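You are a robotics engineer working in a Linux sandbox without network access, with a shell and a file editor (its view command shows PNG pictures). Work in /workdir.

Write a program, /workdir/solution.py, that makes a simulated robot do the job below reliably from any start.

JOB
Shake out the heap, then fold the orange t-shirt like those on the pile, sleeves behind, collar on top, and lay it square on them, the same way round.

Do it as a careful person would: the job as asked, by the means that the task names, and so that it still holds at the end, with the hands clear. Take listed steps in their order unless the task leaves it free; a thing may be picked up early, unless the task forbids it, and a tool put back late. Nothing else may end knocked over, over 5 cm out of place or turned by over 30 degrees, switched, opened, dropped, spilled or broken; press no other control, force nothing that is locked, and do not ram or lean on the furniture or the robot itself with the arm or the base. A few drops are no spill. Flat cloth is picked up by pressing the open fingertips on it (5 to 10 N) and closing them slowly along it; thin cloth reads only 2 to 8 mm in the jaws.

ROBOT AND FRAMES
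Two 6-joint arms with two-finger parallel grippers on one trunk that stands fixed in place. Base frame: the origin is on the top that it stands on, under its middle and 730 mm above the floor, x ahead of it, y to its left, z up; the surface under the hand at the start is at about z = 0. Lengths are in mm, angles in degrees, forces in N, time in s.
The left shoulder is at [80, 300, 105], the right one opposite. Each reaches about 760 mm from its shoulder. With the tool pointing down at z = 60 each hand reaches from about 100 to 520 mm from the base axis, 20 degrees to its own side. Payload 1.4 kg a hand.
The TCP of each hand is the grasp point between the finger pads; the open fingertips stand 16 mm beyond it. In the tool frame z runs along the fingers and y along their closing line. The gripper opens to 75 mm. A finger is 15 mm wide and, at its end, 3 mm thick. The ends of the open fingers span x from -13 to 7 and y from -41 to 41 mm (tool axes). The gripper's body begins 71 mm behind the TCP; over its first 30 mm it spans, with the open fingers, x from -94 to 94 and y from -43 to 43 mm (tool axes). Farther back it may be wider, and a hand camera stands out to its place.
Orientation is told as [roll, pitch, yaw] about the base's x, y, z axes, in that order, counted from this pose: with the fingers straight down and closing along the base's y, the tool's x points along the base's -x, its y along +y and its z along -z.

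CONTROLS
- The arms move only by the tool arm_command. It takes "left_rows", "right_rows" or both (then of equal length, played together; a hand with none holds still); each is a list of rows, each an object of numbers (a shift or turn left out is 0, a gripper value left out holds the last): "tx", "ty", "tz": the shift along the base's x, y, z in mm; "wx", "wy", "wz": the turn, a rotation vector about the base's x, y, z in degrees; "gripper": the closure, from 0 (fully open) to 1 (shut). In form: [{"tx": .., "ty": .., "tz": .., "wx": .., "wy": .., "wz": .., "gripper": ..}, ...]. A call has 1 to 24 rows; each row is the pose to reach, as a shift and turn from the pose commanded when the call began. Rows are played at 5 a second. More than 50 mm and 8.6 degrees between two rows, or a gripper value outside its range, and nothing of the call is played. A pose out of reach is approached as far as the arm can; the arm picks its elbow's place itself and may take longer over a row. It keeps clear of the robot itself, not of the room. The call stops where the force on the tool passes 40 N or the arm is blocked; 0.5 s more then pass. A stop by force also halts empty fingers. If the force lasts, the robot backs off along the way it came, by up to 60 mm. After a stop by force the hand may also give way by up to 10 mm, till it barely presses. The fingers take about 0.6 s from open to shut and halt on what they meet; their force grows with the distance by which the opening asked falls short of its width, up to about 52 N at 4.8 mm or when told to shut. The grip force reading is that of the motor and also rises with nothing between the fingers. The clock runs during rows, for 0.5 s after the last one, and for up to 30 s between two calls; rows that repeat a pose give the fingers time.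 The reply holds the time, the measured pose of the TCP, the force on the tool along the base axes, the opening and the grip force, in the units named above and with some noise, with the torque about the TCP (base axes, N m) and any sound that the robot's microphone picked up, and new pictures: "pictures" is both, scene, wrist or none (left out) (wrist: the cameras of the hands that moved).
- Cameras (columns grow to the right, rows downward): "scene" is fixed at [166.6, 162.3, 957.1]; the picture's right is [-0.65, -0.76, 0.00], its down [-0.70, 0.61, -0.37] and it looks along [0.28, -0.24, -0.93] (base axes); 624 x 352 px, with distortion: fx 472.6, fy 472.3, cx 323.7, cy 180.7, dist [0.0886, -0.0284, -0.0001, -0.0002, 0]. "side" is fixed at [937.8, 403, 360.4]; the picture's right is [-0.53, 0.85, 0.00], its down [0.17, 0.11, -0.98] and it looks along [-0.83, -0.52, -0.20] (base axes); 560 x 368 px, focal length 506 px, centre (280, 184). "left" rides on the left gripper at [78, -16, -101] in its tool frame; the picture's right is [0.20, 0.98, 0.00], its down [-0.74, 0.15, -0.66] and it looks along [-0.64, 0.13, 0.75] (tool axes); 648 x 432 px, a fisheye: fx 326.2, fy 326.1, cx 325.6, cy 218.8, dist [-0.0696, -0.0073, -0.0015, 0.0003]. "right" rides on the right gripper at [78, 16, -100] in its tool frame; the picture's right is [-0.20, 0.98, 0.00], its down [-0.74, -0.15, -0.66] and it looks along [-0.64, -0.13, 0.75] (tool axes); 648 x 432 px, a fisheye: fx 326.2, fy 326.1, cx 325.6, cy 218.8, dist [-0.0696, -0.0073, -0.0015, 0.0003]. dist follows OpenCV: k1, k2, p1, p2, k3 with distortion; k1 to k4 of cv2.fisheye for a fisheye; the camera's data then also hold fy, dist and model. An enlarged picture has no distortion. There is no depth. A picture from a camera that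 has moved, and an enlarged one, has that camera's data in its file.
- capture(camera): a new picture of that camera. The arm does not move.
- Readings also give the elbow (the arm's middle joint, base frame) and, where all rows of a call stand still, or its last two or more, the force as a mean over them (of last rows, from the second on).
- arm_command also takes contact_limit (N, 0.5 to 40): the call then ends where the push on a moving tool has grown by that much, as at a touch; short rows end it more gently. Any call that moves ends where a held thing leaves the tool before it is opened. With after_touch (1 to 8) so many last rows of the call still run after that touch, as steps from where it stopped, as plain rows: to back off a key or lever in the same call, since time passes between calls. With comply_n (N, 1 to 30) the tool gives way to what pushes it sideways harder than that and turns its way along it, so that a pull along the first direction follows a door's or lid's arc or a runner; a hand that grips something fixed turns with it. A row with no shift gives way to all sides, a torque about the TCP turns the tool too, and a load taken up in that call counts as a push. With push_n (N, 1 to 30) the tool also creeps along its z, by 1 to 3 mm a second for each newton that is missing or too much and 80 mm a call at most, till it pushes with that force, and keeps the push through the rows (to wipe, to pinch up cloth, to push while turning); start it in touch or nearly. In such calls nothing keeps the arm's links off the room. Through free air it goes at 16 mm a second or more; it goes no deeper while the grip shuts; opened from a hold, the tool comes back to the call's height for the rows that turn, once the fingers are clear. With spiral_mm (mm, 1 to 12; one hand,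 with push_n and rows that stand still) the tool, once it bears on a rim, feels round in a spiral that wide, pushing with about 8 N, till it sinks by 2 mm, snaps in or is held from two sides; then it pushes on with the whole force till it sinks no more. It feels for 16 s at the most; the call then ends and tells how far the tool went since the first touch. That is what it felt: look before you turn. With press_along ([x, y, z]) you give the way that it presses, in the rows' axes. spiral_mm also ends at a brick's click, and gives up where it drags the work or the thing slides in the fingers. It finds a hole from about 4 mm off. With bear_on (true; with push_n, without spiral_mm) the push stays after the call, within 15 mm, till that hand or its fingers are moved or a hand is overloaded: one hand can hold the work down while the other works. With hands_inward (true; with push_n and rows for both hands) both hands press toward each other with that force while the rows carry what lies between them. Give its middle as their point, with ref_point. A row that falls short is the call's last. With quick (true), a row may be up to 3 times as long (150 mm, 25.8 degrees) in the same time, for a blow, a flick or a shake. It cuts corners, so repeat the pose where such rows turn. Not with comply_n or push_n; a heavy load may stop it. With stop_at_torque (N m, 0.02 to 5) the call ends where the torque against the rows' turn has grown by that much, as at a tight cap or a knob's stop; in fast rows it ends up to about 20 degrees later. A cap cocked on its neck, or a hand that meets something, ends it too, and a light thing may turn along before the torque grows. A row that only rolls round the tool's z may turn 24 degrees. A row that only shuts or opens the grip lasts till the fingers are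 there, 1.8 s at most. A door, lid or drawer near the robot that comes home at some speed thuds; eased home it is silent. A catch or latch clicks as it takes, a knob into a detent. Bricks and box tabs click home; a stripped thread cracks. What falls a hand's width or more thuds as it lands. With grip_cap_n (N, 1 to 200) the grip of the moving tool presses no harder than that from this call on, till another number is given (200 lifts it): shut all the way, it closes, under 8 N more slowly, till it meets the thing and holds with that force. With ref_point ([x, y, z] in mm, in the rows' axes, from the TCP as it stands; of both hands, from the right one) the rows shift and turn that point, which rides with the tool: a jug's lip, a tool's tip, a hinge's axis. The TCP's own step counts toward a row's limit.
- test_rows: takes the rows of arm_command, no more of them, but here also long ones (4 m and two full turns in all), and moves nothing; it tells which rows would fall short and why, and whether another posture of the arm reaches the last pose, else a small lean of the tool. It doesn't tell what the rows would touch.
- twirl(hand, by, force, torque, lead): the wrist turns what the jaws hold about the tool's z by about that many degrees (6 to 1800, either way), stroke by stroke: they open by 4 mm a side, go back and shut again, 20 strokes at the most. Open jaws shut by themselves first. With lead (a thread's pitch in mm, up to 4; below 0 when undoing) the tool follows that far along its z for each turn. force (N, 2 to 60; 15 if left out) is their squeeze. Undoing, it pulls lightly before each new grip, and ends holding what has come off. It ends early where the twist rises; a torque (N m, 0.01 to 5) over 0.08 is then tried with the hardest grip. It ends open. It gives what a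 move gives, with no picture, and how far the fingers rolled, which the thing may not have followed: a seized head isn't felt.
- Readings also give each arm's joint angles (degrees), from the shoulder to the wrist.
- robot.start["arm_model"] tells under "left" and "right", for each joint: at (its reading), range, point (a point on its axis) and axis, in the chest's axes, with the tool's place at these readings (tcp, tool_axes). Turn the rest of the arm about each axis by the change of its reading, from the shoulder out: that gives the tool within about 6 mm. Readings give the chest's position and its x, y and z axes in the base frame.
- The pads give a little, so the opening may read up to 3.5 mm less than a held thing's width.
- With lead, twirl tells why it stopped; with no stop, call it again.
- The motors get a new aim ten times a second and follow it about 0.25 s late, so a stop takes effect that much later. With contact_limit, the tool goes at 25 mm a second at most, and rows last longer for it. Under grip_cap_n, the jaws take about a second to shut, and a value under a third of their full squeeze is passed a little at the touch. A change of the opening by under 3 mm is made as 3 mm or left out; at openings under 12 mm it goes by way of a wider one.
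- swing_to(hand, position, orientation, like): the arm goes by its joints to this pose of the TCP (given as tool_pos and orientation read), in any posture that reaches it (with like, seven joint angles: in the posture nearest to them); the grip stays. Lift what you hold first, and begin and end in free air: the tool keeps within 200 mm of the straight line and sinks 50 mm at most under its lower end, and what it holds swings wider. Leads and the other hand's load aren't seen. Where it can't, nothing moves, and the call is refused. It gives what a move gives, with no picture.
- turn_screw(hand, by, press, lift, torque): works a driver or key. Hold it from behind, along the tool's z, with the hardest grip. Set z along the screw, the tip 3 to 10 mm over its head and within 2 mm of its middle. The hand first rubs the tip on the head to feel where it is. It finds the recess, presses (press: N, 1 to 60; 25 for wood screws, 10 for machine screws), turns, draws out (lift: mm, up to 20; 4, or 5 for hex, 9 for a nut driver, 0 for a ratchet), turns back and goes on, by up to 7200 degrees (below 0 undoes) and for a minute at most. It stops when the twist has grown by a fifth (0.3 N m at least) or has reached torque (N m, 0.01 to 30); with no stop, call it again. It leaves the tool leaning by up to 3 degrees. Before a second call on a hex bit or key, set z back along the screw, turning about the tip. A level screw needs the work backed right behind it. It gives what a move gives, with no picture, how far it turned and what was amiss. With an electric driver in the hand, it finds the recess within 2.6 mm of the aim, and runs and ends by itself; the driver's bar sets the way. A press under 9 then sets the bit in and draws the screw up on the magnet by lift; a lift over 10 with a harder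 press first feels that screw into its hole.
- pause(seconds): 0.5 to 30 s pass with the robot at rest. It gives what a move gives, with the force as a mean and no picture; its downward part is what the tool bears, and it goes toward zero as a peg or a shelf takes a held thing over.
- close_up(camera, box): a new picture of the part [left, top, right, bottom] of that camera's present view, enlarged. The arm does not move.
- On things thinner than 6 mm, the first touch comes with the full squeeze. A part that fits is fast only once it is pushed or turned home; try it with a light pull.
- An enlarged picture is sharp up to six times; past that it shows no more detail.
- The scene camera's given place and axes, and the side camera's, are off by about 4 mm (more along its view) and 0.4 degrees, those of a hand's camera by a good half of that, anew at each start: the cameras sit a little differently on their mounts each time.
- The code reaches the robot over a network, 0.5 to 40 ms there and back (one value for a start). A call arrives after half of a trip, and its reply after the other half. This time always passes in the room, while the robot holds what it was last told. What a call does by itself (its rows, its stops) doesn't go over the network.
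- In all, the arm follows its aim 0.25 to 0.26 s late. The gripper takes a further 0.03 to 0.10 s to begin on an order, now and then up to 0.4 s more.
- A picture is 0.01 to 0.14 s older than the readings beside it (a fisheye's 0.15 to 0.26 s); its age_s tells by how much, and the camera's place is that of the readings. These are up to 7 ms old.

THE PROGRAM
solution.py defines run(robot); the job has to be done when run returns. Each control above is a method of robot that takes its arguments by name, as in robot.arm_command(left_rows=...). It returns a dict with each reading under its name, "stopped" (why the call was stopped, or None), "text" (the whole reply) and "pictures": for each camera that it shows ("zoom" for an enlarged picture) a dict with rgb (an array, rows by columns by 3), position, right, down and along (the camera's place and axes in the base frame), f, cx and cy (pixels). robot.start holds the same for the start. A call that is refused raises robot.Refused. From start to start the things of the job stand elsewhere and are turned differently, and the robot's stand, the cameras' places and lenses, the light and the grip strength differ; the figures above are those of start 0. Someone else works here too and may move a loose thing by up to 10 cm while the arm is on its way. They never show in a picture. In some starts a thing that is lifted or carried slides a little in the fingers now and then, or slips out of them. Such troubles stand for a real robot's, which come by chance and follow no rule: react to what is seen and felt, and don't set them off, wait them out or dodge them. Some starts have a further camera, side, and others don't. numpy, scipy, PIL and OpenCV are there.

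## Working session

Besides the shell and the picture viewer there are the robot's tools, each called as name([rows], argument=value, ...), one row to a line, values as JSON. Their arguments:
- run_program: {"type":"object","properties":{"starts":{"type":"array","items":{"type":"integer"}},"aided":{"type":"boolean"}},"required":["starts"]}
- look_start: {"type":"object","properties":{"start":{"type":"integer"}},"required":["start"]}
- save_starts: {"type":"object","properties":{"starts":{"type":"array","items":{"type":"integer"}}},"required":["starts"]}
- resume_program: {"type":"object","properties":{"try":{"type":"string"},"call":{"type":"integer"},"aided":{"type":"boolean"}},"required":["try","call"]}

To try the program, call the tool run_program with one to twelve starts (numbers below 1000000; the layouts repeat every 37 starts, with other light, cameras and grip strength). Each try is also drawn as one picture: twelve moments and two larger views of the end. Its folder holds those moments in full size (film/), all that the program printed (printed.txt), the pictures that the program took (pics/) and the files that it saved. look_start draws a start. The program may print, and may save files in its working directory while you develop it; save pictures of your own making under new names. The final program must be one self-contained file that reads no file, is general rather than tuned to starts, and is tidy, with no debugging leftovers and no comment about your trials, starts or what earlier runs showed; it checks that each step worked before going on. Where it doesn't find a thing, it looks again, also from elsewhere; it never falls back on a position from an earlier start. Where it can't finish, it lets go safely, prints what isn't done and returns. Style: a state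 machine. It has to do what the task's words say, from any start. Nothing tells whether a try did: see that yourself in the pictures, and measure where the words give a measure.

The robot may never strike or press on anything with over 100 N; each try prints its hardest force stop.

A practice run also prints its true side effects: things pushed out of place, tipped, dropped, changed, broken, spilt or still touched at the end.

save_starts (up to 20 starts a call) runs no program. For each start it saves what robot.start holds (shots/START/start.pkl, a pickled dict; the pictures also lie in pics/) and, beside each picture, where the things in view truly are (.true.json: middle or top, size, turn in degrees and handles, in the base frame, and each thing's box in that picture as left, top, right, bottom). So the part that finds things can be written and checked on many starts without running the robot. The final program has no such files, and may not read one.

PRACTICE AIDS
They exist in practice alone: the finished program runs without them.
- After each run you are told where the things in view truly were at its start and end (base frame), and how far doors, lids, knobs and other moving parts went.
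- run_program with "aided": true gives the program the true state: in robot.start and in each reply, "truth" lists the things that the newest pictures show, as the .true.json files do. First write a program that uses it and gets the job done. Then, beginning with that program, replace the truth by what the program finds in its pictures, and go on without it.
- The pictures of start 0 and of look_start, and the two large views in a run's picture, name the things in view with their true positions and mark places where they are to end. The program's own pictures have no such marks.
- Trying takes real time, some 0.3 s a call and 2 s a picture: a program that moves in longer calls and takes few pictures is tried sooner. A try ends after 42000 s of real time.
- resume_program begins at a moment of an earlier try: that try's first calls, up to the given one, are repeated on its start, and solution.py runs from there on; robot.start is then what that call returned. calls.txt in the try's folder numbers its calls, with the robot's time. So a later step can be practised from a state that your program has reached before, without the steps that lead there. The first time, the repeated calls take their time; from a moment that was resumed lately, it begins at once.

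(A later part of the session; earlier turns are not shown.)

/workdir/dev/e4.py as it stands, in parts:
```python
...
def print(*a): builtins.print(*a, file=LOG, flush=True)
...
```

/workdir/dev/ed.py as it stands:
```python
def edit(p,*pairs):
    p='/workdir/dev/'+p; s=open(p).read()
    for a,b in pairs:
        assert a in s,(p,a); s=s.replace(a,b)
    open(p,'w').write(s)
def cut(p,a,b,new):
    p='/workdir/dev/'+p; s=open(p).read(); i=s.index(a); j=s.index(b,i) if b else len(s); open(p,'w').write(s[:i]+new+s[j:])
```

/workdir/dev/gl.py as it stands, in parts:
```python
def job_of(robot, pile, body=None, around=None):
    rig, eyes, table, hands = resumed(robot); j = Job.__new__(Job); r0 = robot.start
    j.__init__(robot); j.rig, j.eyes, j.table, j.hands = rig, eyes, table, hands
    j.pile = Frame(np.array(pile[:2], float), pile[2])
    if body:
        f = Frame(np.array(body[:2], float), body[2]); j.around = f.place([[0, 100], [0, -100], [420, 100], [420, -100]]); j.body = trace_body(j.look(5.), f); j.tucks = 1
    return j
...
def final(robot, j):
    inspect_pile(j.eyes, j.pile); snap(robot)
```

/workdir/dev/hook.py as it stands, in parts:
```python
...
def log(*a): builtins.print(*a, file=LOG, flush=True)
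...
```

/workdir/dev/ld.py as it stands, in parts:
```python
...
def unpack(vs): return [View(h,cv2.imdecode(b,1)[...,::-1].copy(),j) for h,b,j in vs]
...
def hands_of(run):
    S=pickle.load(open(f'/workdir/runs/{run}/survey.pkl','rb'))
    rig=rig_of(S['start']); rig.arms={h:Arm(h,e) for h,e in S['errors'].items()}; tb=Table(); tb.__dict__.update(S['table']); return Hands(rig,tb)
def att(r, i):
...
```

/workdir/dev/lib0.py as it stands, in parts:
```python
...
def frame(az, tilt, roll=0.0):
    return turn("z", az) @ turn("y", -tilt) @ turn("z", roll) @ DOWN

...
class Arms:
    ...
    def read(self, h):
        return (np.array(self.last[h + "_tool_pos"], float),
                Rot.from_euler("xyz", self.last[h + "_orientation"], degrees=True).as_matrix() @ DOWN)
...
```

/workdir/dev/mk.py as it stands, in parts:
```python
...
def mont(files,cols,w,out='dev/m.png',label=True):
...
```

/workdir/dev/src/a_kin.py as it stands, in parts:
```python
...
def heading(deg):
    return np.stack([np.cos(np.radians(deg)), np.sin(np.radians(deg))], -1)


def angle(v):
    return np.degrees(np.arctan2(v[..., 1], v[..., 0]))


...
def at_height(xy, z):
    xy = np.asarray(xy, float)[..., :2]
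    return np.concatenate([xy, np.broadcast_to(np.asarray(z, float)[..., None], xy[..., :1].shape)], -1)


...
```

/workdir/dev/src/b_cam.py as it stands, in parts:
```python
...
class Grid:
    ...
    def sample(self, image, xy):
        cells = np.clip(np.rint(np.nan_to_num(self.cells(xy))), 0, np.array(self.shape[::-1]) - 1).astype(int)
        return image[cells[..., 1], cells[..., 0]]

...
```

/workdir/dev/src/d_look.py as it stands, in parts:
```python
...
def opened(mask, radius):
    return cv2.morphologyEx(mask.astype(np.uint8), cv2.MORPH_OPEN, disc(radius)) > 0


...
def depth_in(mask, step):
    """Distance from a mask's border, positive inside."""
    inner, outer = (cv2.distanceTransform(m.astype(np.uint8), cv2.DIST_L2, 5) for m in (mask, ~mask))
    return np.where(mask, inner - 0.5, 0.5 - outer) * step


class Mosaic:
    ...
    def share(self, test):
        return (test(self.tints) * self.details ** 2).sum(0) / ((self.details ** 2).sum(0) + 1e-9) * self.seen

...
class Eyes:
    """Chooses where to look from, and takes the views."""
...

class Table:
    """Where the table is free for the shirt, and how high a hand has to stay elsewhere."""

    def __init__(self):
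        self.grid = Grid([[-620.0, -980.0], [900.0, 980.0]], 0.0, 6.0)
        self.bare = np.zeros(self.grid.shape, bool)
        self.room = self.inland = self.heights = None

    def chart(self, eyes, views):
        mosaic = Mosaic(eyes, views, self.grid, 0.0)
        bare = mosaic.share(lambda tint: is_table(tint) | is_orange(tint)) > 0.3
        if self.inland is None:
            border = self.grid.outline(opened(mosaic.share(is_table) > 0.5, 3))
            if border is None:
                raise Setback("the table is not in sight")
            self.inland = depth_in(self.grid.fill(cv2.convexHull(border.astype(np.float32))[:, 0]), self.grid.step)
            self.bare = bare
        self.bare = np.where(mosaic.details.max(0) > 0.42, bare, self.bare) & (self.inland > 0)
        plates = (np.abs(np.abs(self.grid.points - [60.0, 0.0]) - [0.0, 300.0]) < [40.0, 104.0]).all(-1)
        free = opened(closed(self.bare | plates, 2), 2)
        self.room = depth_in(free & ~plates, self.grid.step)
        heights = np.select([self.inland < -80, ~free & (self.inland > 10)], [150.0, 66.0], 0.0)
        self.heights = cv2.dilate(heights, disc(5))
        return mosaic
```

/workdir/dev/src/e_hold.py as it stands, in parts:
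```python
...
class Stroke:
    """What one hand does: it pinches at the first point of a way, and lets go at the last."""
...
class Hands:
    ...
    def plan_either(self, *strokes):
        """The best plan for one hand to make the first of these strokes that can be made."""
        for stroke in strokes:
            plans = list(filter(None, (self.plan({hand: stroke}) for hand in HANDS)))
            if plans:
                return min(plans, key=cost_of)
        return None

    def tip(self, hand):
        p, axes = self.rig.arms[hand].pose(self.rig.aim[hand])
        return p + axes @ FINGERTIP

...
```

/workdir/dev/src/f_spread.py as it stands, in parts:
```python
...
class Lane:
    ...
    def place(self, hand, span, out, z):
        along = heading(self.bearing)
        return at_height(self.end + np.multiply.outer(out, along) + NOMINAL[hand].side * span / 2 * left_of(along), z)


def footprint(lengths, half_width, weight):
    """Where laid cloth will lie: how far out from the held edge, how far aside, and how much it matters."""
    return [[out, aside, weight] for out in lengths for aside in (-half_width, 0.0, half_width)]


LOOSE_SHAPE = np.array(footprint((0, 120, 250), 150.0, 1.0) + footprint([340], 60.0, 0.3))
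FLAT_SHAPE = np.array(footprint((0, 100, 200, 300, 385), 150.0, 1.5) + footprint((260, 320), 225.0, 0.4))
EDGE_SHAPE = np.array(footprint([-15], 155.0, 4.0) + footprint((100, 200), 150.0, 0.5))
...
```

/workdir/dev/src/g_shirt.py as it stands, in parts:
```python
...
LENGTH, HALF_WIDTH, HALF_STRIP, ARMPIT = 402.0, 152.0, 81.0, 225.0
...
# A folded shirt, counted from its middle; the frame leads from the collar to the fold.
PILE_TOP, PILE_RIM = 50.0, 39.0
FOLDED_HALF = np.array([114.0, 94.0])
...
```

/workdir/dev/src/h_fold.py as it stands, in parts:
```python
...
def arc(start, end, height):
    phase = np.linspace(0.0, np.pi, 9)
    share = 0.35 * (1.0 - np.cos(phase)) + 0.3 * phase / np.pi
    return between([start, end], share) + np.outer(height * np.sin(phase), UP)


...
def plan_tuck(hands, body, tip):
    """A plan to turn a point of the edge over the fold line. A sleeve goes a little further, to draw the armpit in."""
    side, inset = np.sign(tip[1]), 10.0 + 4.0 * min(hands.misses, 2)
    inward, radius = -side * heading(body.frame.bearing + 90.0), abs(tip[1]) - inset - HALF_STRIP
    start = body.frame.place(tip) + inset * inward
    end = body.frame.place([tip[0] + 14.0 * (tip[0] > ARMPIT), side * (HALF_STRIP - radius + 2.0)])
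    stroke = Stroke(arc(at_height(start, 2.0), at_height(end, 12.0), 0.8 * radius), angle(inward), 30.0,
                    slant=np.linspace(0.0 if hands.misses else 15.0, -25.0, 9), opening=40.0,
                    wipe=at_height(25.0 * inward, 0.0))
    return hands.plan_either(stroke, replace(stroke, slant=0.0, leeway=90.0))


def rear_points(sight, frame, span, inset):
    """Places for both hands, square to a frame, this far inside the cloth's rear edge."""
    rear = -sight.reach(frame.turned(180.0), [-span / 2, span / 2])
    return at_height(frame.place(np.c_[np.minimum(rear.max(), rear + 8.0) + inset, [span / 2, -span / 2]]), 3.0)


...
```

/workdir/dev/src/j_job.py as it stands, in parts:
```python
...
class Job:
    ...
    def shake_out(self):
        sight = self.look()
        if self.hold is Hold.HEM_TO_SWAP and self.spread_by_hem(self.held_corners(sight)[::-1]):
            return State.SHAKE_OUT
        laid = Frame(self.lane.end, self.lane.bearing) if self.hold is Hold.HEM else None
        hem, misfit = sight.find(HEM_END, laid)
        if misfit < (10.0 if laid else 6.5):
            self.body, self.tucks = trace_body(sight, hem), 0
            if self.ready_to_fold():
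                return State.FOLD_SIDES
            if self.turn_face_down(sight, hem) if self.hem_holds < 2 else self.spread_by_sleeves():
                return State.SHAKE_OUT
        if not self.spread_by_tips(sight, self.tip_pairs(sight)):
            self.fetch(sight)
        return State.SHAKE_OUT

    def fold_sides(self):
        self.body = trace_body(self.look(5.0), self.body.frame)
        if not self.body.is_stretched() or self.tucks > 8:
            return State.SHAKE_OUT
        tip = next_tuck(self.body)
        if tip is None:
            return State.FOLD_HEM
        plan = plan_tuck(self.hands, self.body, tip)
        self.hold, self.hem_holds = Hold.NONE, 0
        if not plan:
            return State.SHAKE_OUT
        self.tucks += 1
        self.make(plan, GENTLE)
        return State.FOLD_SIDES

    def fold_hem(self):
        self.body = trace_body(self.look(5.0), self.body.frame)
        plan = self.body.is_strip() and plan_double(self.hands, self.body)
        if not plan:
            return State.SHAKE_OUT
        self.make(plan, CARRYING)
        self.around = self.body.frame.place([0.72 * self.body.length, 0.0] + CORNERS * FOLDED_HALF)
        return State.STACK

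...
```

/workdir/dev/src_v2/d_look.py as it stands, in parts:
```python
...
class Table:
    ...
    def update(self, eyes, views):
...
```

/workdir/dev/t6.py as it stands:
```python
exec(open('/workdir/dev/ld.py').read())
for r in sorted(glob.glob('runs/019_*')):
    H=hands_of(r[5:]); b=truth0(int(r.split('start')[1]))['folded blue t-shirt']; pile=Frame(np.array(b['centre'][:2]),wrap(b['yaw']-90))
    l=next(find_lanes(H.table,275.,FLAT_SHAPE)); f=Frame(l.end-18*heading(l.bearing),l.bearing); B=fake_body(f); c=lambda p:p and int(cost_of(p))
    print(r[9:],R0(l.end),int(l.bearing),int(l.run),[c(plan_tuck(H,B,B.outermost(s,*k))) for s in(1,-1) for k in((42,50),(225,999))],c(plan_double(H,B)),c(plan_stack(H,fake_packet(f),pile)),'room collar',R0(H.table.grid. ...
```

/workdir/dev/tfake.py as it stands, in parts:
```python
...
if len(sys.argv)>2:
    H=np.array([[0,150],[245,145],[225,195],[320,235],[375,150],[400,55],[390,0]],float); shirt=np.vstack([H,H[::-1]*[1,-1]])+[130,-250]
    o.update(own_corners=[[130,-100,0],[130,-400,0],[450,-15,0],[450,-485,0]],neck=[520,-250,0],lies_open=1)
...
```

```bash
cd /workdir; python3 - <<'EOF'
exec(open('dev/ed.py').read())
edit('src/d_look.py',('''        heights = np.select([self.inland < -80, ~free & (self.inland > 10)], [150.0, 66.0], 0.0)''','''        by_pile = depth_in(opened(mosaic.share(is_blue) > 0.6, 3), self.grid.step) > -75.0
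        heights = np.select([self.inland < -80, free | (self.inland < 10), by_pile], [150.0, 0.0, PILE_TOP - 4.0], 66.0)'''),('class Table:','PILE_TOP = 50.0\n\n\nclass Table:'))
edit('src/g_shirt.py',('PILE_TOP, PILE_RIM = 50.0, 39.0','PILE_RIM = PILE_TOP - 11.0'))
edit('src/f_spread.py',('footprint((260, 320), 225.0, 0.4)','footprint((250, 310), 232.0, 0.9)'))
cut('src/h_fold.py','    side, inset =','def rear_points','''    side = np.sign(tip[1])
    inward, strokes = -side * heading(body.frame.bearing + 90.0), []
    for inset in np.arange(10.0, 45.0, 8.0) + 4.0 * min(hands.misses, 2):
        start, radius = body.frame.place(tip) + inset * inward, abs(tip[1]) - inset - HALF_STRIP
        end = body.frame.place([tip[0] + 14.0 * (tip[0] > ARMPIT), side * (HALF_STRIP - radius + 2.0)])
        if hands.table.grid.sample(hands.table.room, start - 20.0 * inward) > -4.0:
            stroke = Stroke(arc(at_height(start, 2.0), at_height(end, 12.0), max(0.8 * radius, 15.0)), angle(inward),
                            opening=40.0, wipe=at_height(25.0 * inward, 0.0))
            strokes += [replace(stroke, leeway=30.0, slant=np.linspace(15.0 * (not hands.misses), -25.0, 9)), stroke]
    return hands.plan_either(*strokes[:4])


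''')
edit('ld.py',("tb.__dict__.update(S['table']);","eyes=Eyes.__new__(Eyes); eyes.rig=rig; eyes.table_colour=S['colour']; tb.chart(eyes,unpack(S['views']));"))
EOF
python3 dev/t6.py; python3 dev/build.py trace,x1; sed -i 's/+\[130,-250\]/+[190,-200]/' dev/tfake.py; python3 dev/tfake.py 31 flat | tail -8; cat > dev/g3.py <<'EOF'
def main(robot):
    j = job_of(robot, (431, 249, 1.2)); final(robot, j)
EOF
python3 dev/build.py trace,gl,g3 019_start31; python3 dev/tres.py 024_start31 2; python3 dev/build.py trace,x1
```

```text
start0 [225, -270] 16 450 [0, 4, 0, 2] 15 12 room collar [39, 15]
start1 [210, -225] 8 450 [0, 4, 0, 1] 19 10 room collar [9, 3]
start12 [150, -15] -24 444 [2, 7, 3, 1] 22 12 room collar [69, 117]
start14 [210, -210] 8 450 [0, 5, 0, 1] 18 11 room collar [15, 9]
start2 [210, -210] 8 450 [0, 5, 0, 1] 15 11 room collar [21, -3]
start20 [150, -15] -32 416 [3, 6, 7, 1] 20 11 room collar [75, 119]
start3 [240, -300] 24 450 [0, 2, 0, 3] 16 15 room collar [105, 51]
start31 [210, -195] 16 450 [0, 4, 0, 1] 15 13 room collar [51, 27]
start33 [240, -300] 24 450 [0, 4, 0, 3] 15 13 room collar [98, 81]
start5 [210, -225] 16 450 [0, 4, 0, 1] 14 13 room collar [93, 51]
start7 [135, -30] -32 418 [3, 6, 12, 1] 47 11 room collar [45, 104]
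start8 [210, -225] 8 450 [0, 4, 0, 1] 18 10 room collar [9, -9]
STATE shake_out -> FOLD_SIDES call 88 t 91 real 6 cpu 1.9
BODY [188, -200] 0 len 392 k 1.9 [150, 148, 147, 147, 193, 215, 234] [150, 148, 147, 147, 195, 217, 234]
PINCH [('r', (0, 0, 0), (0, 0, 0), 0.4)]
BODY [190, -199] 0 len 389 k 2.0 [149, 147, 147, 147, 193, 216, 234] [149, 147, 145, 145, 193, 214, 232]
PINCH [('r', (0, 0, 0), (0, 0, 0), 0.3)]
BODY [190, -199] 0 len 389 k 2.0 [149, 147, 147, 147, 193, 216, 234] [149, 147, 145, 145, 193, 214, 232]
PINCH [('r', (0, 0, 0), (0, 0, 0), 0.3)]

OVERHANG far,left,near,right [19, 16, -42, -7] med [16, 11, -225, -185] collar 54 22.6 False ([[-61, -474, 2], [-65, -411, 1], [-68, -333, 1], [12, -454, 1]], [-65, -400], 102.0)
```

run_program(starts=[0,2,7,8,9,10,12,16,18,22,28,35], aided=true)

```text
start 0: the program ran to its end; ended at 485 s after 246 calls; force stops 0; side effects: none; picture: runs/026_start0/film.png
truly, at the start (base frame, mm): orange t-shirt middle [396.0, -240.0, 32.0], its own corners (two of the hem, then the upper outer ends) [[386.0, -284.0, 2.0], [380.0, -221.0, 1.0], [374.0, -143.0, 1.0], [458.0, -262.0, 1.0]], the middle of its top edge [379.0, -210.0, 51.0], 20% lying open; folded blue t-shirt middle [431.0, 169.0, 39.0], turned 108.0 degrees; folded white t-shirt middle [429.0, 171.0, 18.0], turned 105.0 degrees; linen board middle [431.0, 175.0, 4.0], turned 107.0 degrees; small wash basket middle [172.0, -657.0, 33.0], turned 94.0 degrees
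truly, at the end (base frame, mm): orange t-shirt middle [464.0, 182.0, 64.0], its own corners (two of the hem, then the upper outer ends) [[433.0, 101.0, 53.0], [398.0, 199.0, 60.0], [425.0, 123.0, 63.0], [426.0, 207.0, 65.0]], the middle of its top edge [339.0, 116.0, 51.0], 31% lying open; folded blue t-shirt middle [431.0, 169.0, 39.0], turned 108.0 degrees; folded white t-shirt middle [429.0, 171.0, 18.0], turned 105.0 degrees; linen board middle [431.0, 175.0, 4.0], turned 107.0 degrees

start 2: the program ran to its end; ended at 443 s after 240 calls; force stops 0; side effects: none; picture: runs/026_start2/film.png
truly, at the start (base frame, mm): orange t-shirt middle [344.0, -222.0, 32.0], its own corners (two of the hem, then the upper outer ends) [[360.0, -180.0, 2.0], [357.0, -243.0, 1.0], [352.0, -321.0, 1.0], [285.0, -192.0, 1.0]], the middle of its top edge [356.0, -255.0, 51.0], 19% lying open; folded blue t-shirt middle [410.0, 173.0, 39.0], turned 110.0 degrees; folded white t-shirt middle [408.0, 182.0, 18.0], turned 107.0 degrees; linen board middle [409.0, 178.0, 4.0], turned 109.0 degrees; small wash basket middle [99.0, -576.0, 33.0], turned 94.0 degrees
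truly, at the end (base frame, mm): orange t-shirt middle [433.0, 183.0, 67.0], its own corners (two of the hem, then the upper outer ends) [[419.0, 116.0, 58.0], [339.0, 205.0, 55.0], [393.0, 231.0, 75.0], [414.0, 117.0, 69.0]], the middle of its top edge [324.0, 152.0, 51.0], 26% lying open; folded blue t-shirt middle [410.0, 173.0, 39.0], turned 110.0 degrees; folded white t-shirt middle [408.0, 182.0, 18.0], turned 107.0 degrees; linen board middle [409.0, 178.0, 4.0], turned 109.0 degrees

start 7: the program ran to its end; ended at 504 s after 244 calls; force stops 0; side effects: none; picture: runs/026_start7/film.png
truly, at the start (base frame, mm): orange t-shirt middle [300.0, -231.0, 32.0], its own corners (two of the hem, then the upper outer ends) [[285.0, -273.0, 2.0], [286.0, -210.0, 1.0], [289.0, -132.0, 1.0], [360.0, -259.0, 1.0]], the middle of its top edge [287.0, -198.0, 51.0], 20% lying open; folded blue t-shirt middle [372.0, 154.0, 39.0], turned 90.0 degrees; folded white t-shirt middle [371.0, 161.0, 18.0], turned 88.0 degrees; linen board middle [373.0, 159.0, 4.0], turned 89.0 degrees; filter spares board middle [298.0, -375.0, -191.0], turned 87.0 degrees; mould divider board middle [241.0, -28.0, -189.0], turned 87.0 degrees
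truly, at the end (base frame, mm): orange t-shirt middle [338.0, -147.0, 6.0], its own corners (two of the hem, then the upper outer ends) [[543.0, -301.0, 2.0], [273.0, -392.0, 7.0], [132.0, -84.0, 33.0], [540.0, 29.0, 1.0]], the middle of its top edge [273.0, 17.0, 2.0], 88% lying open; small wash basket middle [42.0, -574.0, 33.0], turned 64.0 degrees; filter spares board middle [298.0, -375.0, -191.0], turned 87.0 degrees; mould divider board middle [241.0, -28.0, -189.0], turned 87.0 degrees; folded blue t-shirt middle [369.0, 155.0, 39.0], turned 90.0 degrees; folded white t-shirt middle [369.0, 162.0, 18.0], turned 87.0 degrees; linen board middle [370.0, 160.0, 4.0], turned 88.0 degrees; mould timber board middle [211.0, -595.0, -192.0], turned 87.0 degrees

start 8: the program ran to its end; ended at 459 s after 233 calls; force stops 0; side effects: none; picture: runs/026_start8/film.png
truly, at the start (base frame, mm): orange t-shirt middle [335.0, -212.0, 32.0], its own corners (two of the hem, then the upper outer ends) [[351.0, -170.0, 2.0], [348.0, -233.0, 1.0], [343.0, -311.0, 1.0], [276.0, -182.0, 1.0]], the middle of its top edge [347.0, -244.0, 51.0], 19% lying open; folded blue t-shirt middle [421.0, 155.0, 39.0], turned 98.0 degrees; folded white t-shirt middle [419.0, 157.0, 18.0], turned 95.0 degrees; linen board middle [422.0, 160.0, 4.0], turned 96.0 degrees
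truly, at the end (base frame, mm): orange t-shirt middle [383.0, -204.0, 6.0], its own corners (two of the hem, then the upper outer ends) [[216.0, -374.0, 22.0], [190.0, -217.0, 7.0], [456.0, -36.0, 15.0], [539.0, -400.0, 10.0]], the middle of its top edge [576.0, -144.0, 2.0], 79% lying open; small wash basket middle [54.0, -571.0, 33.0], turned 67.0 degrees; folded blue t-shirt middle [421.0, 155.0, 39.0], turned 98.0 degrees

start 9: the program ran to its end; ended at 399 s after 218 calls; force stops 0; side effects: none; picture: runs/026_start9/film.png
truly, at the start (base frame, mm): orange t-shirt middle [333.0, -190.0, 32.0], its own corners (two of the hem, then the upper outer ends) [[322.0, -234.0, 2.0], [317.0, -171.0, 1.0], [311.0, -93.0, 1.0], [395.0, -212.0, 1.0]], the middle of its top edge [316.0, -160.0, 51.0], 20% lying open; folded blue t-shirt middle [343.0, 277.0, 39.0], turned 90.0 degrees; folded white t-shirt middle [344.0, 289.0, 18.0], turned 87.0 degrees; linen board middle [344.0, 282.0, 4.0], turned 88.0 degrees; small wash basket middle [63.0, -572.0, 33.0], turned 80.0 degrees
truly, at the end (base frame, mm): orange t-shirt middle [370.0, 282.0, 70.0], its own corners (two of the hem, then the upper outer ends) [[298.0, 247.0, 61.0], [287.0, 317.0, 64.0], [341.0, 228.0, 78.0], [365.0, 334.0, 58.0]], the middle of its top edge [257.0, 279.0, 57.0], 22% lying open; folded blue t-shirt middle [343.0, 277.0, 39.0], turned 90.0 degrees; folded white t-shirt middle [344.0, 289.0, 18.0], turned 87.0 degrees; linen board middle [344.0, 282.0, 4.0], turned 88.0 degrees; small wash basket middle [63.0, -572.0, 33.0], turned 80.0 degrees

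start 10: the program ran to its end; ended at 464 s after 252 calls; force stops 0; side effects: none; picture: runs/026_start10/film.png
truly, at the start (base frame, mm): orange t-shirt middle [420.0, -312.0, 31.0], its own corners (two of the hem, then the upper outer ends) [[487.0, -319.0, 2.0], [431.0, -316.0, 2.0], [398.0, -214.0, 1.0], [466.0, -394.0, 1.0]], the middle of its top edge [319.0, -290.0, 2.0], 21% lying open; folded blue t-shirt middle [520.0, 101.0, 39.0], turned 93.0 degrees; folded white t-shirt middle [519.0, 104.0, 18.0], turned 90.0 degrees; linen board middle [521.0, 106.0, 4.0], turned 92.0 degrees
truly, at the end (base frame, mm): orange t-shirt middle [541.0, 110.0, 66.0], its own corners (two of the hem, then the upper outer ends) [[484.0, 26.0, 55.0], [470.0, 174.0, 59.0], [487.0, 193.0, 70.0], [500.0, 48.0, 65.0]], the middle of its top edge [409.0, 98.0, 51.0], 28% lying open; folded blue t-shirt middle [520.0, 101.0, 39.0], turned 93.0 degrees; folded white t-shirt middle [519.0, 104.0, 18.0], turned 90.0 degrees; linen board middle [521.0, 106.0, 4.0], turned 92.0 degrees

start 12: the program ran to its end; ended at 489 s after 244 calls; force stops 0; side effects: none; picture: runs/026_start12/film.png
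truly, at the start (base frame, mm): orange t-shirt middle [347.0, -195.0, 32.0], its own corners (two of the hem, then the upper outer ends) [[361.0, -153.0, 2.0], [362.0, -215.0, 1.0], [362.0, -294.0, 1.0], [287.0, -169.0, 1.0]], the middle of its top edge [362.0, -227.0, 51.0], 19% lying open; folded blue t-shirt middle [388.0, 208.0, 39.0], turned 118.0 degrees; folded white t-shirt middle [386.0, 219.0, 18.0], turned 115.0 degrees; linen board middle [387.0, 213.0, 4.0], turned 117.0 degrees; soap mould base middle [305.0, 274.0, -153.0], turned 89.0 degrees; cross divider middle [424.0, -62.0, -159.0], turned 89.0 degrees; small wash basket middle [109.0, -578.0, 33.0], turned 99.0 degrees; mould divider board middle [300.0, -10.0, -189.0], turned 89.0 degrees
truly, at the end (base frame, mm): orange t-shirt middle [309.0, -96.0, 6.0], its own corners (two of the hem, then the upper outer ends) [[510.0, -207.0, 12.0], [475.0, 66.0, 13.0], [250.0, 82.0, 14.0], [241.0, -323.0, 17.0]], the middle of its top edge [186.0, -62.0, 16.0], 75% lying open; small wash basket middle [109.0, -578.0, 33.0], turned 99.0 degrees; folded blue t-shirt middle [388.0, 208.0, 39.0], turned 118.0 degrees; folded white t-shirt middle [386.0, 219.0, 18.0], turned 115.0 degrees; linen board middle [387.0, 213.0, 4.0], turned 117.0 degrees; mould divider board middle [300.0, -10.0, -189.0], turned 89.0 degrees; cross divider middle [424.0, -62.0, -159.0], turned 89.0 degrees

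start 16: the program ran to its end; ended at 451 s after 223 calls; force stops 0; side effects: none; picture: runs/026_start16/film.png
truly, at the start (base frame, mm): orange t-shirt middle [306.0, -208.0, 32.0], its own corners (two of the hem, then the upper outer ends) [[320.0, -166.0, 2.0], [320.0, -229.0, 1.0], [318.0, -307.0, 1.0], [245.0, -181.0, 1.0]], the middle of its top edge [319.0, -240.0, 51.0], 19% lying open; folded blue t-shirt middle [345.0, 210.0, 39.0], turned 80.0 degrees; folded white t-shirt middle [348.0, 224.0, 18.0], turned 78.0 degrees; linen board middle [347.0, 214.0, 4.0], turned 79.0 degrees
truly, at the end (base frame, mm): orange t-shirt middle [358.0, -52.0, 7.0], its own corners (two of the hem, then the upper outer ends) [[151.0, -188.0, 17.0], [206.0, 85.0, 14.0], [467.0, 110.0, 44.0], [472.0, -264.0, 3.0]], the middle of its top edge [557.0, -48.0, 2.0], 84% lying open; folded blue t-shirt middle [345.0, 210.0, 39.0], turned 80.0 degrees; folded white t-shirt middle [348.0, 224.0, 18.0], turned 78.0 degrees; linen board middle [347.0, 214.0, 4.0], turned 79.0 degrees; small wash basket middle [36.0, -578.0, 33.0], turned 83.0 degrees
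Looking again, because a move ended early: out of reach.

start 18: the program ran to its end; ended at 452 s after 221 calls; force stops 0; side effects: none; picture: runs/026_start18/film.png
truly, at the start (base frame, mm): orange t-shirt middle [285.0, -219.0, 32.0], its own corners (two of the hem, then the upper outer ends) [[269.0, -261.0, 2.0], [271.0, -199.0, 1.0], [274.0, -120.0, 1.0], [344.0, -248.0, 1.0]], the middle of its top edge [272.0, -187.0, 51.0], 20% lying open; folded blue t-shirt middle [334.0, 204.0, 39.0], turned 99.0 degrees; folded white t-shirt middle [332.0, 206.0, 18.0], turned 97.0 degrees; linen board middle [335.0, 209.0, 4.0], turned 98.0 degrees
truly, at the end (base frame, mm): orange t-shirt middle [308.0, -80.0, 7.0], its own corners (two of the hem, then the upper outer ends) [[87.0, -138.0, 20.0], [186.0, 96.0, 8.0], [447.0, 68.0, 1.0], [310.0, -280.0, 1.0]], the middle of its top edge [495.0, -149.0, 3.0], 84% lying open; folded blue t-shirt middle [335.0, 208.0, 39.0], turned 100.0 degrees; folded white t-shirt middle [333.0, 209.0, 18.0], turned 97.0 degrees; linen board middle [335.0, 210.0, 4.0], turned 98.0 degrees
Looking again, because a hand is empty.

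start 22: the program ran to its end; ended at 422 s after 216 calls; force stops 0; side effects: none; picture: runs/026_start22/film.png
truly, at the start (base frame, mm): orange t-shirt middle [323.0, -270.0, 32.0], its own corners (two of the hem, then the upper outer ends) [[337.0, -228.0, 2.0], [337.0, -291.0, 1.0], [334.0, -369.0, 1.0], [263.0, -242.0, 1.0]], the middle of its top edge [336.0, -302.0, 51.0], 19% lying open; folded blue t-shirt middle [405.0, 89.0, 39.0], turned 59.0 degrees; folded white t-shirt middle [412.0, 91.0, 18.0], turned 56.0 degrees; linen board middle [409.0, 93.0, 4.0], turned 57.0 degrees
truly, at the end (base frame, mm): orange t-shirt middle [405.0, -284.0, 5.0], its own corners (two of the hem, then the upper outer ends) [[221.0, -450.0, 21.0], [181.0, -165.0, 12.0], [469.0, -81.0, 1.0], [495.0, -455.0, 1.0]], the middle of its top edge [605.0, -264.0, -4.0], 90% lying open; small wash basket middle [85.0, -675.0, 33.0], turned 91.0 degrees; folded blue t-shirt middle [403.0, 88.0, 39.0], turned 58.0 degrees; folded white t-shirt middle [410.0, 89.0, 18.0], turned 55.0 degrees; linen board middle [407.0, 91.0, 4.0], turned 57.0 degrees

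start 28: the program ran to its end; ended at 462 s after 240 calls; force stops 0; side effects: none; picture: runs/026_start28/film.png
truly, at the start (base frame, mm): orange t-shirt middle [335.0, -182.0, 31.0], its own corners (two of the hem, then the upper outer ends) [[267.0, -182.0, 2.0], [323.0, -179.0, 2.0], [366.0, -277.0, 1.0], [281.0, -105.0, 1.0]], the middle of its top edge [437.0, -194.0, 2.0], 21% lying open; folded blue t-shirt middle [370.0, 227.0, 39.0], turned 77.0 degrees; folded white t-shirt middle [374.0, 237.0, 18.0], turned 74.0 degrees; linen board middle [373.0, 231.0, 4.0], turned 75.0 degrees; small wash basket middle [77.0, -582.0, 33.0], turned 98.0 degrees
truly, at the end (base frame, mm): orange t-shirt middle [317.0, -86.0, 7.0], its own corners (two of the hem, then the upper outer ends) [[217.0, -286.0, 3.0], [293.0, -174.0, 2.0], [584.0, -59.0, 7.0], [145.0, 65.0, 26.0]], the middle of its top edge [363.0, 91.0, 2.0], 72% lying open; folded blue t-shirt middle [370.0, 227.0, 39.0], turned 77.0 degrees; folded white t-shirt middle [374.0, 237.0, 18.0], turned 74.0 degrees; linen board middle [373.0, 231.0, 4.0], turned 75.0 degrees; small wash basket middle [77.0, -582.0, 33.0], turned 98.0 degrees

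start 35: the program ran to its end; ended at 439 s after 225 calls; force stops 0; side effects: tee pile was pushed out of place; picture: runs/026_start35/film.png
truly, at the start (base frame, mm): orange t-shirt middle [310.0, -265.0, 32.0], its own corners (two of the hem, then the upper outer ends) [[298.0, -308.0, 2.0], [295.0, -245.0, 1.0], [292.0, -167.0, 1.0], [371.0, -289.0, 1.0]], the middle of its top edge [294.0, -233.0, 51.0], 20% lying open; folded blue t-shirt middle [326.0, 158.0, 39.0], turned 114.0 degrees; folded white t-shirt middle [324.0, 166.0, 18.0], turned 111.0 degrees; linen board middle [325.0, 163.0, 4.0], turned 113.0 degrees
truly, at the end (base frame, mm): orange t-shirt middle [283.0, -150.0, 6.0], its own corners (two of the hem, then the upper outer ends) [[488.0, -255.0, 2.0], [408.0, 32.0, 3.0], [139.0, 13.0, 10.0], [273.0, -384.0, 4.0]], the middle of its top edge [280.0, -136.0, 7.0], 70% lying open; folded blue t-shirt middle [343.0, 136.0, 39.0], turned 73.0 degrees; linen board middle [325.0, 163.0, 4.0], turned 113.0 degrees; folded white t-shirt middle [332.0, 182.0, 18.0], turned 99.0 degrees; small wash basket middle [31.0, -634.0, 33.0], turned 86.0 degrees
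```

```bash
cd /workdir; cat > dev/sum.py <<'EOF'
"""sum.py RUNNUMBER: one line of steps for each start"""
import sys,glob,re
for f in sorted(glob.glob(f'/workdir/runs/{sys.argv[1]}_*/log.txt'),key=lambda f:int(re.search(r'start(\d+)',f)[1])):
    o=[]; t=''
    for l in open(f):
        if l.startswith('LOOK'):
            m=re.match(r'LOOK (\d+) \d+ #\d+ (\w*)',l); o.append(m[1]+{'spread_by_tips':'t','spread_by_hem':'H','fold_sides':'s','fold_hem':'D','stack':'P','check':'C','fetch':'F'}.get(m[2],m[2][:4]))
        elif l.startswith('SETBACK'): o.append('!'+re.sub(r'a move ended early: |stopped in |; the comm.*|a hand is ','',' '.join(l.split()[2:]))[:60]+'!')
        elif l.startswith(('PACKET','OVERHANG','HALT','NOTE')): o.append('<'+l.strip().replace('far,left,near,right','')+'>')
        elif 'Error' in l: o.append(l.strip())
        elif l.startswith('  #'): m=re.search(r't=(\d+).*real (\d+)',l); t=f't{m[1]} r{m[2]}'
    print(re.search(r'start(\d+)',f)[1]+':',*o,t)
EOF
python3 dev/sum.py 026
```

```text
0: 0t 1t 2t 3t 4t 5H 6s 7s 8s 9s 10D <PACKET [361, -210] 17.6 [219, 179] fill 0.88> 11P <HALT time> t484 r4818
2: 0t 1t 2t 3H 4H 5s 6s 7s 8s 9D <PACKET [358, -180] 9.7 [215, 177] fill 0.90> 10P <OVERHANG  [17, -4, -13, 9] med [14, -8, -24, -3] collar 18 2.6 False ([[-11, -55, 58], [-53, 56, 55], [6, 61, 75], [-15, -53, 69]], [-86, 12], 94.0)> <HALT checked> 11C t443 r4288
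7: 0t 1t 2t 3t 4H 5H 6H 7t 8t 9t <HALT time> t504 r4773
8: 0t 1t 2t 3t 4t 5t 6H 7H 8H 9s <HALT time> t458 r4535
9: 0t 1t 2t 3s 4s 5s 6s 7D <PACKET [312, -66] 84.8 [204, 164] fill 0.95> 8P <OVERHANG  [4, -11, -18, -16] med [-6, -11, -25, -25] collar 2 4.5 False ([[-49, -29, 61], [-59, 41, 64], [-6, -49, 78], [19, 57, 58]], [-90, 3], 102.0)> <HALT checked> 9C t398 r4060
10: 0t 1t 2t 3t 4H 5H 6s 7s 8s 9s 10D <PACKET [376, -286] 13.4 [214, 172] fill 0.89> 11P <HALT time> t464 r4600
12: 0t 1t 2t 3t 4t 5t 6H 7H 8t 9t <HALT time> t488 r4747
16: 0t !out of reach! !out of reach! 1t 2t 3t 4H 5H 6t 7H 8H <HALT time> t450 r4611
18: 0t 1t 2t 3H 4H 5t 6t 7H !empty! !empty! !empty! 8H <HALT time> t451 r4796
22: 0t 1t 2t 3H 4H 5t 6H 7H 8t 9H <HALT time> t421 r4730
28: 0t 1H 2H 3s 4s 5s 6s 7t 8t 9t 10t <HALT time> t461 r4521
35: 0t 1t 2t 3H 4t 5t 6H 7H 8t <HALT time> t438 r4774
```

```bash
cd /workdir; cat > dev/rows.py <<'EOF'
"""rows.py RUNNUMBER COLS WIDTH STARTS...: the looks of each start in rows"""
import sys,glob,numpy as np; sys.path.insert(0,'/workdir/dev'); from mk import mont
c=int(sys.argv[2]); F=[]
for s in sys.argv[4:]:
    s,*r=s.split(':'); f=sorted(glob.glob(f'runs/{sys.argv[1]}_start{s}/v*.jpg'))[slice(*[int(x) if x else None for x in r or ['']])]; F+=f+[np.zeros((600,600,3),'u1')]*(-len(f)%c)
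mont(F,c,int(sys.argv[3]))
EOF
python3 dev/rows.py 026 10 195 7 12 16 18 22 35 28:0:10
```

```text
(no output)
```

View /workdir/dev/m.png

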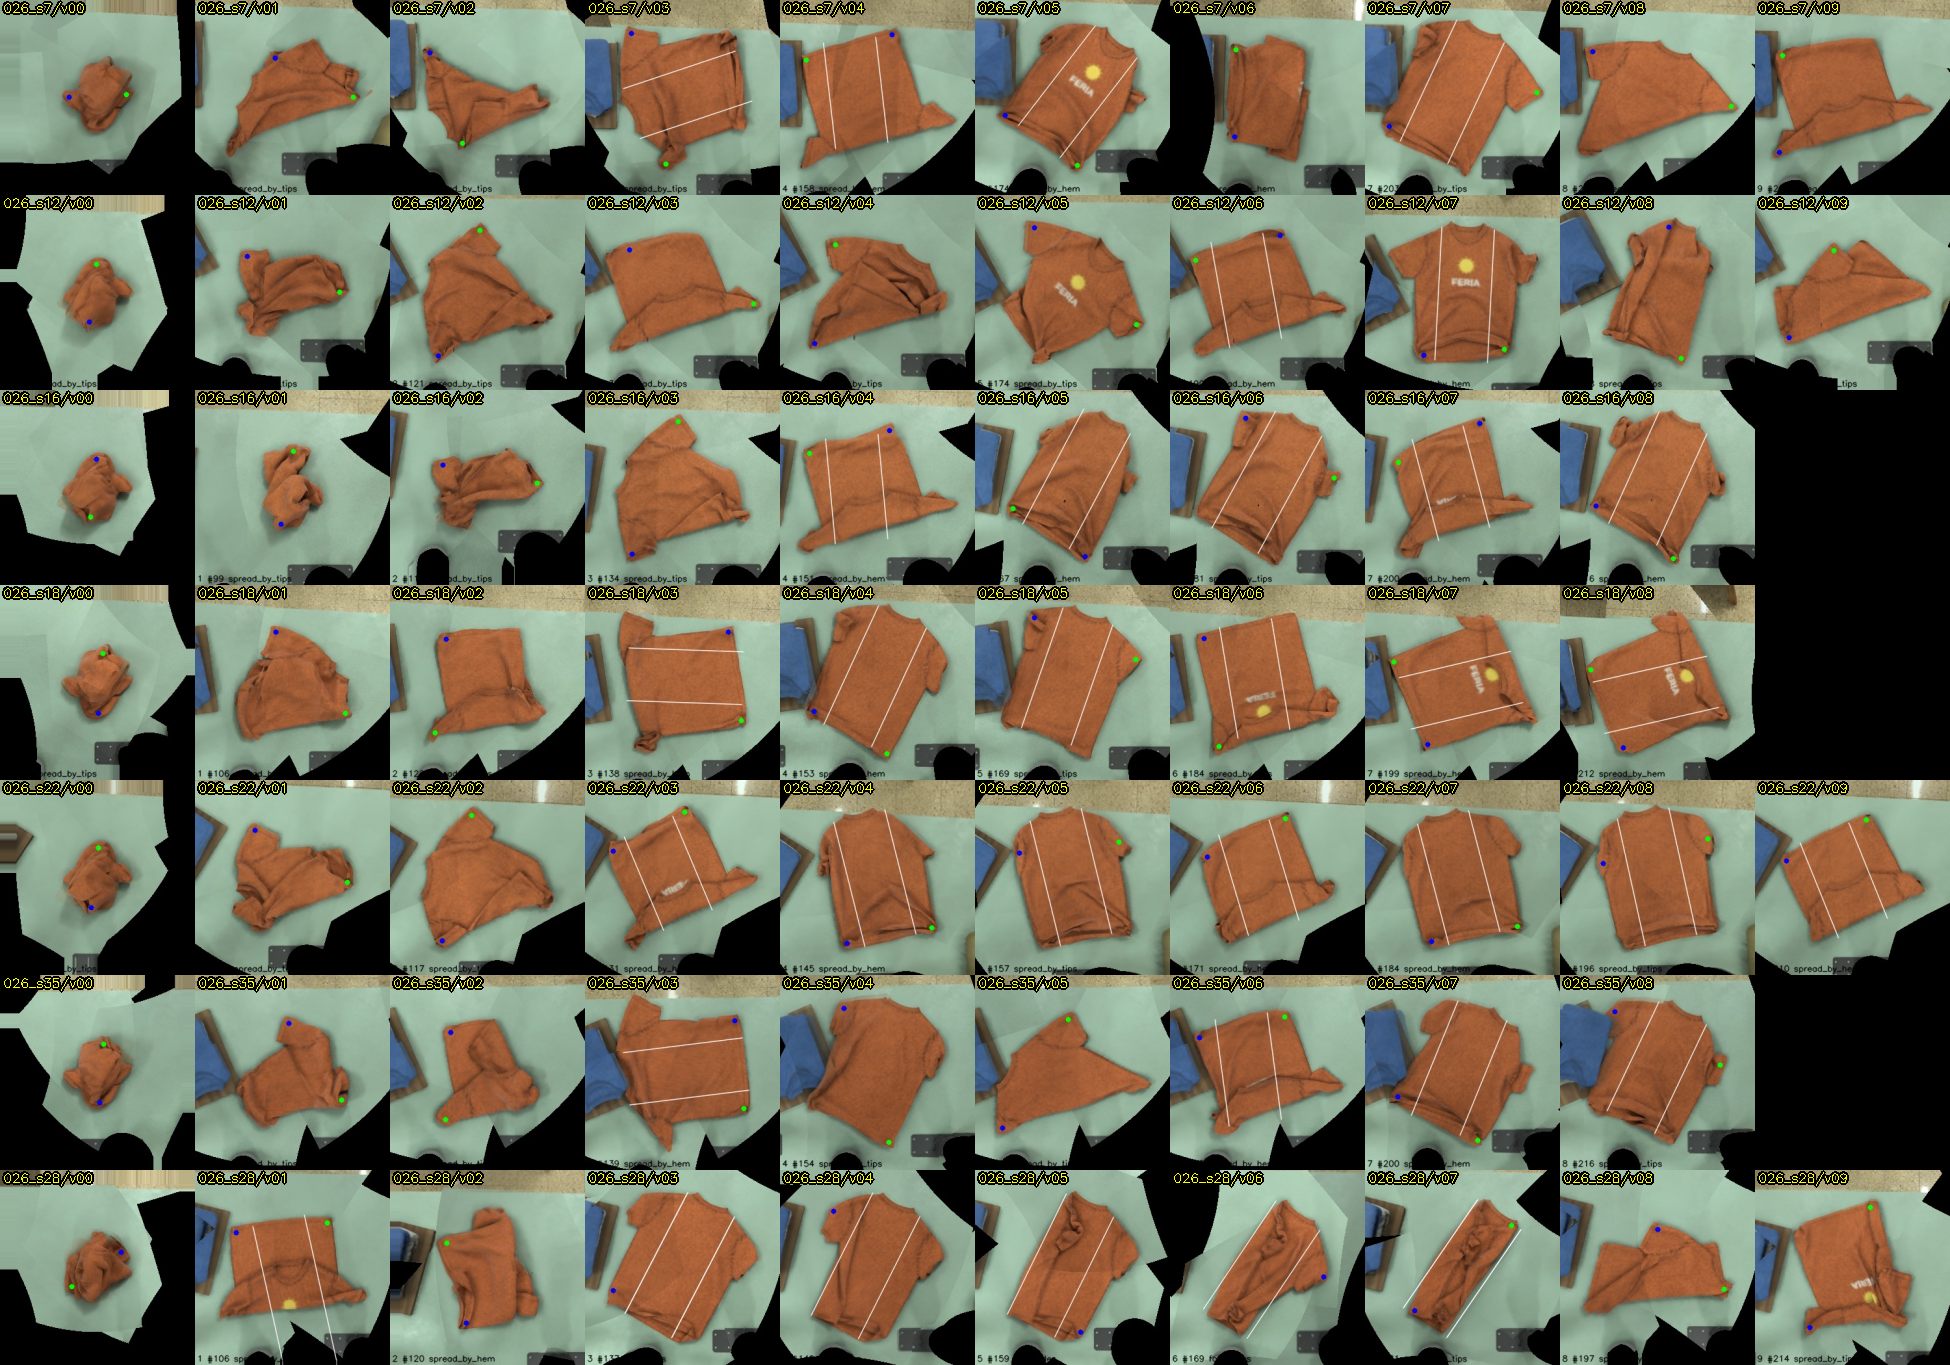

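```bash
cd /workdir; ls; wc -l dev/src/*; ls dev dev/exp* 2>/dev/null | head -120
```

```text
dev
pics
runs
shots
solution.py
start0
  198 dev/src/a_kin.py
  148 dev/src/b_cam.py
  132 dev/src/c_rig.py
  156 dev/src/d_look.py
  208 dev/src/e_hold.py
  147 dev/src/f_spread.py
  214 dev/src/g_shirt.py
   87 dev/src/h_fold.py
  235 dev/src/j_job.py
 1525 total
dev:
ba.py
ba16.pkl
ba2.py
ba28.pkl
ba31.pkl
ba8.pkl
balls.pkl
build.py
cal12.pkl
cal20.pkl
cal25.pkl
cal3.pkl
cal31.pkl
cal33.pkl
cal4.pkl
cal6.pkl
cam.py
cf0.py
cf1.py
col.py
coll.pkl
e2.py
e3.py
e4.py
e5.py
e6.py
ed.py
f1.py
f2.py
f3.py
f4.py
f5.py
fake.py
fl.py
g1.py
g2.py
g3.py
gl.py
h1.py
hook.py
hv.py
kin0.py
ld.py
lib0.py
look.py
look2.py
m.png
m0.png
m1.png
m12.png
m24.png
m36.png
mk.py
mont.py
mont2.py
pool.pkl
pool.py
rows.py
sh.sh
src
src_v1
src_v2
sum.py
surv.py
survey.txt
t.py
t1.py
t2.py
t3.py
t4.py
t5.py
t6.py
tcal.py
tfake.py
trace.py
tres.py
x1.py
```

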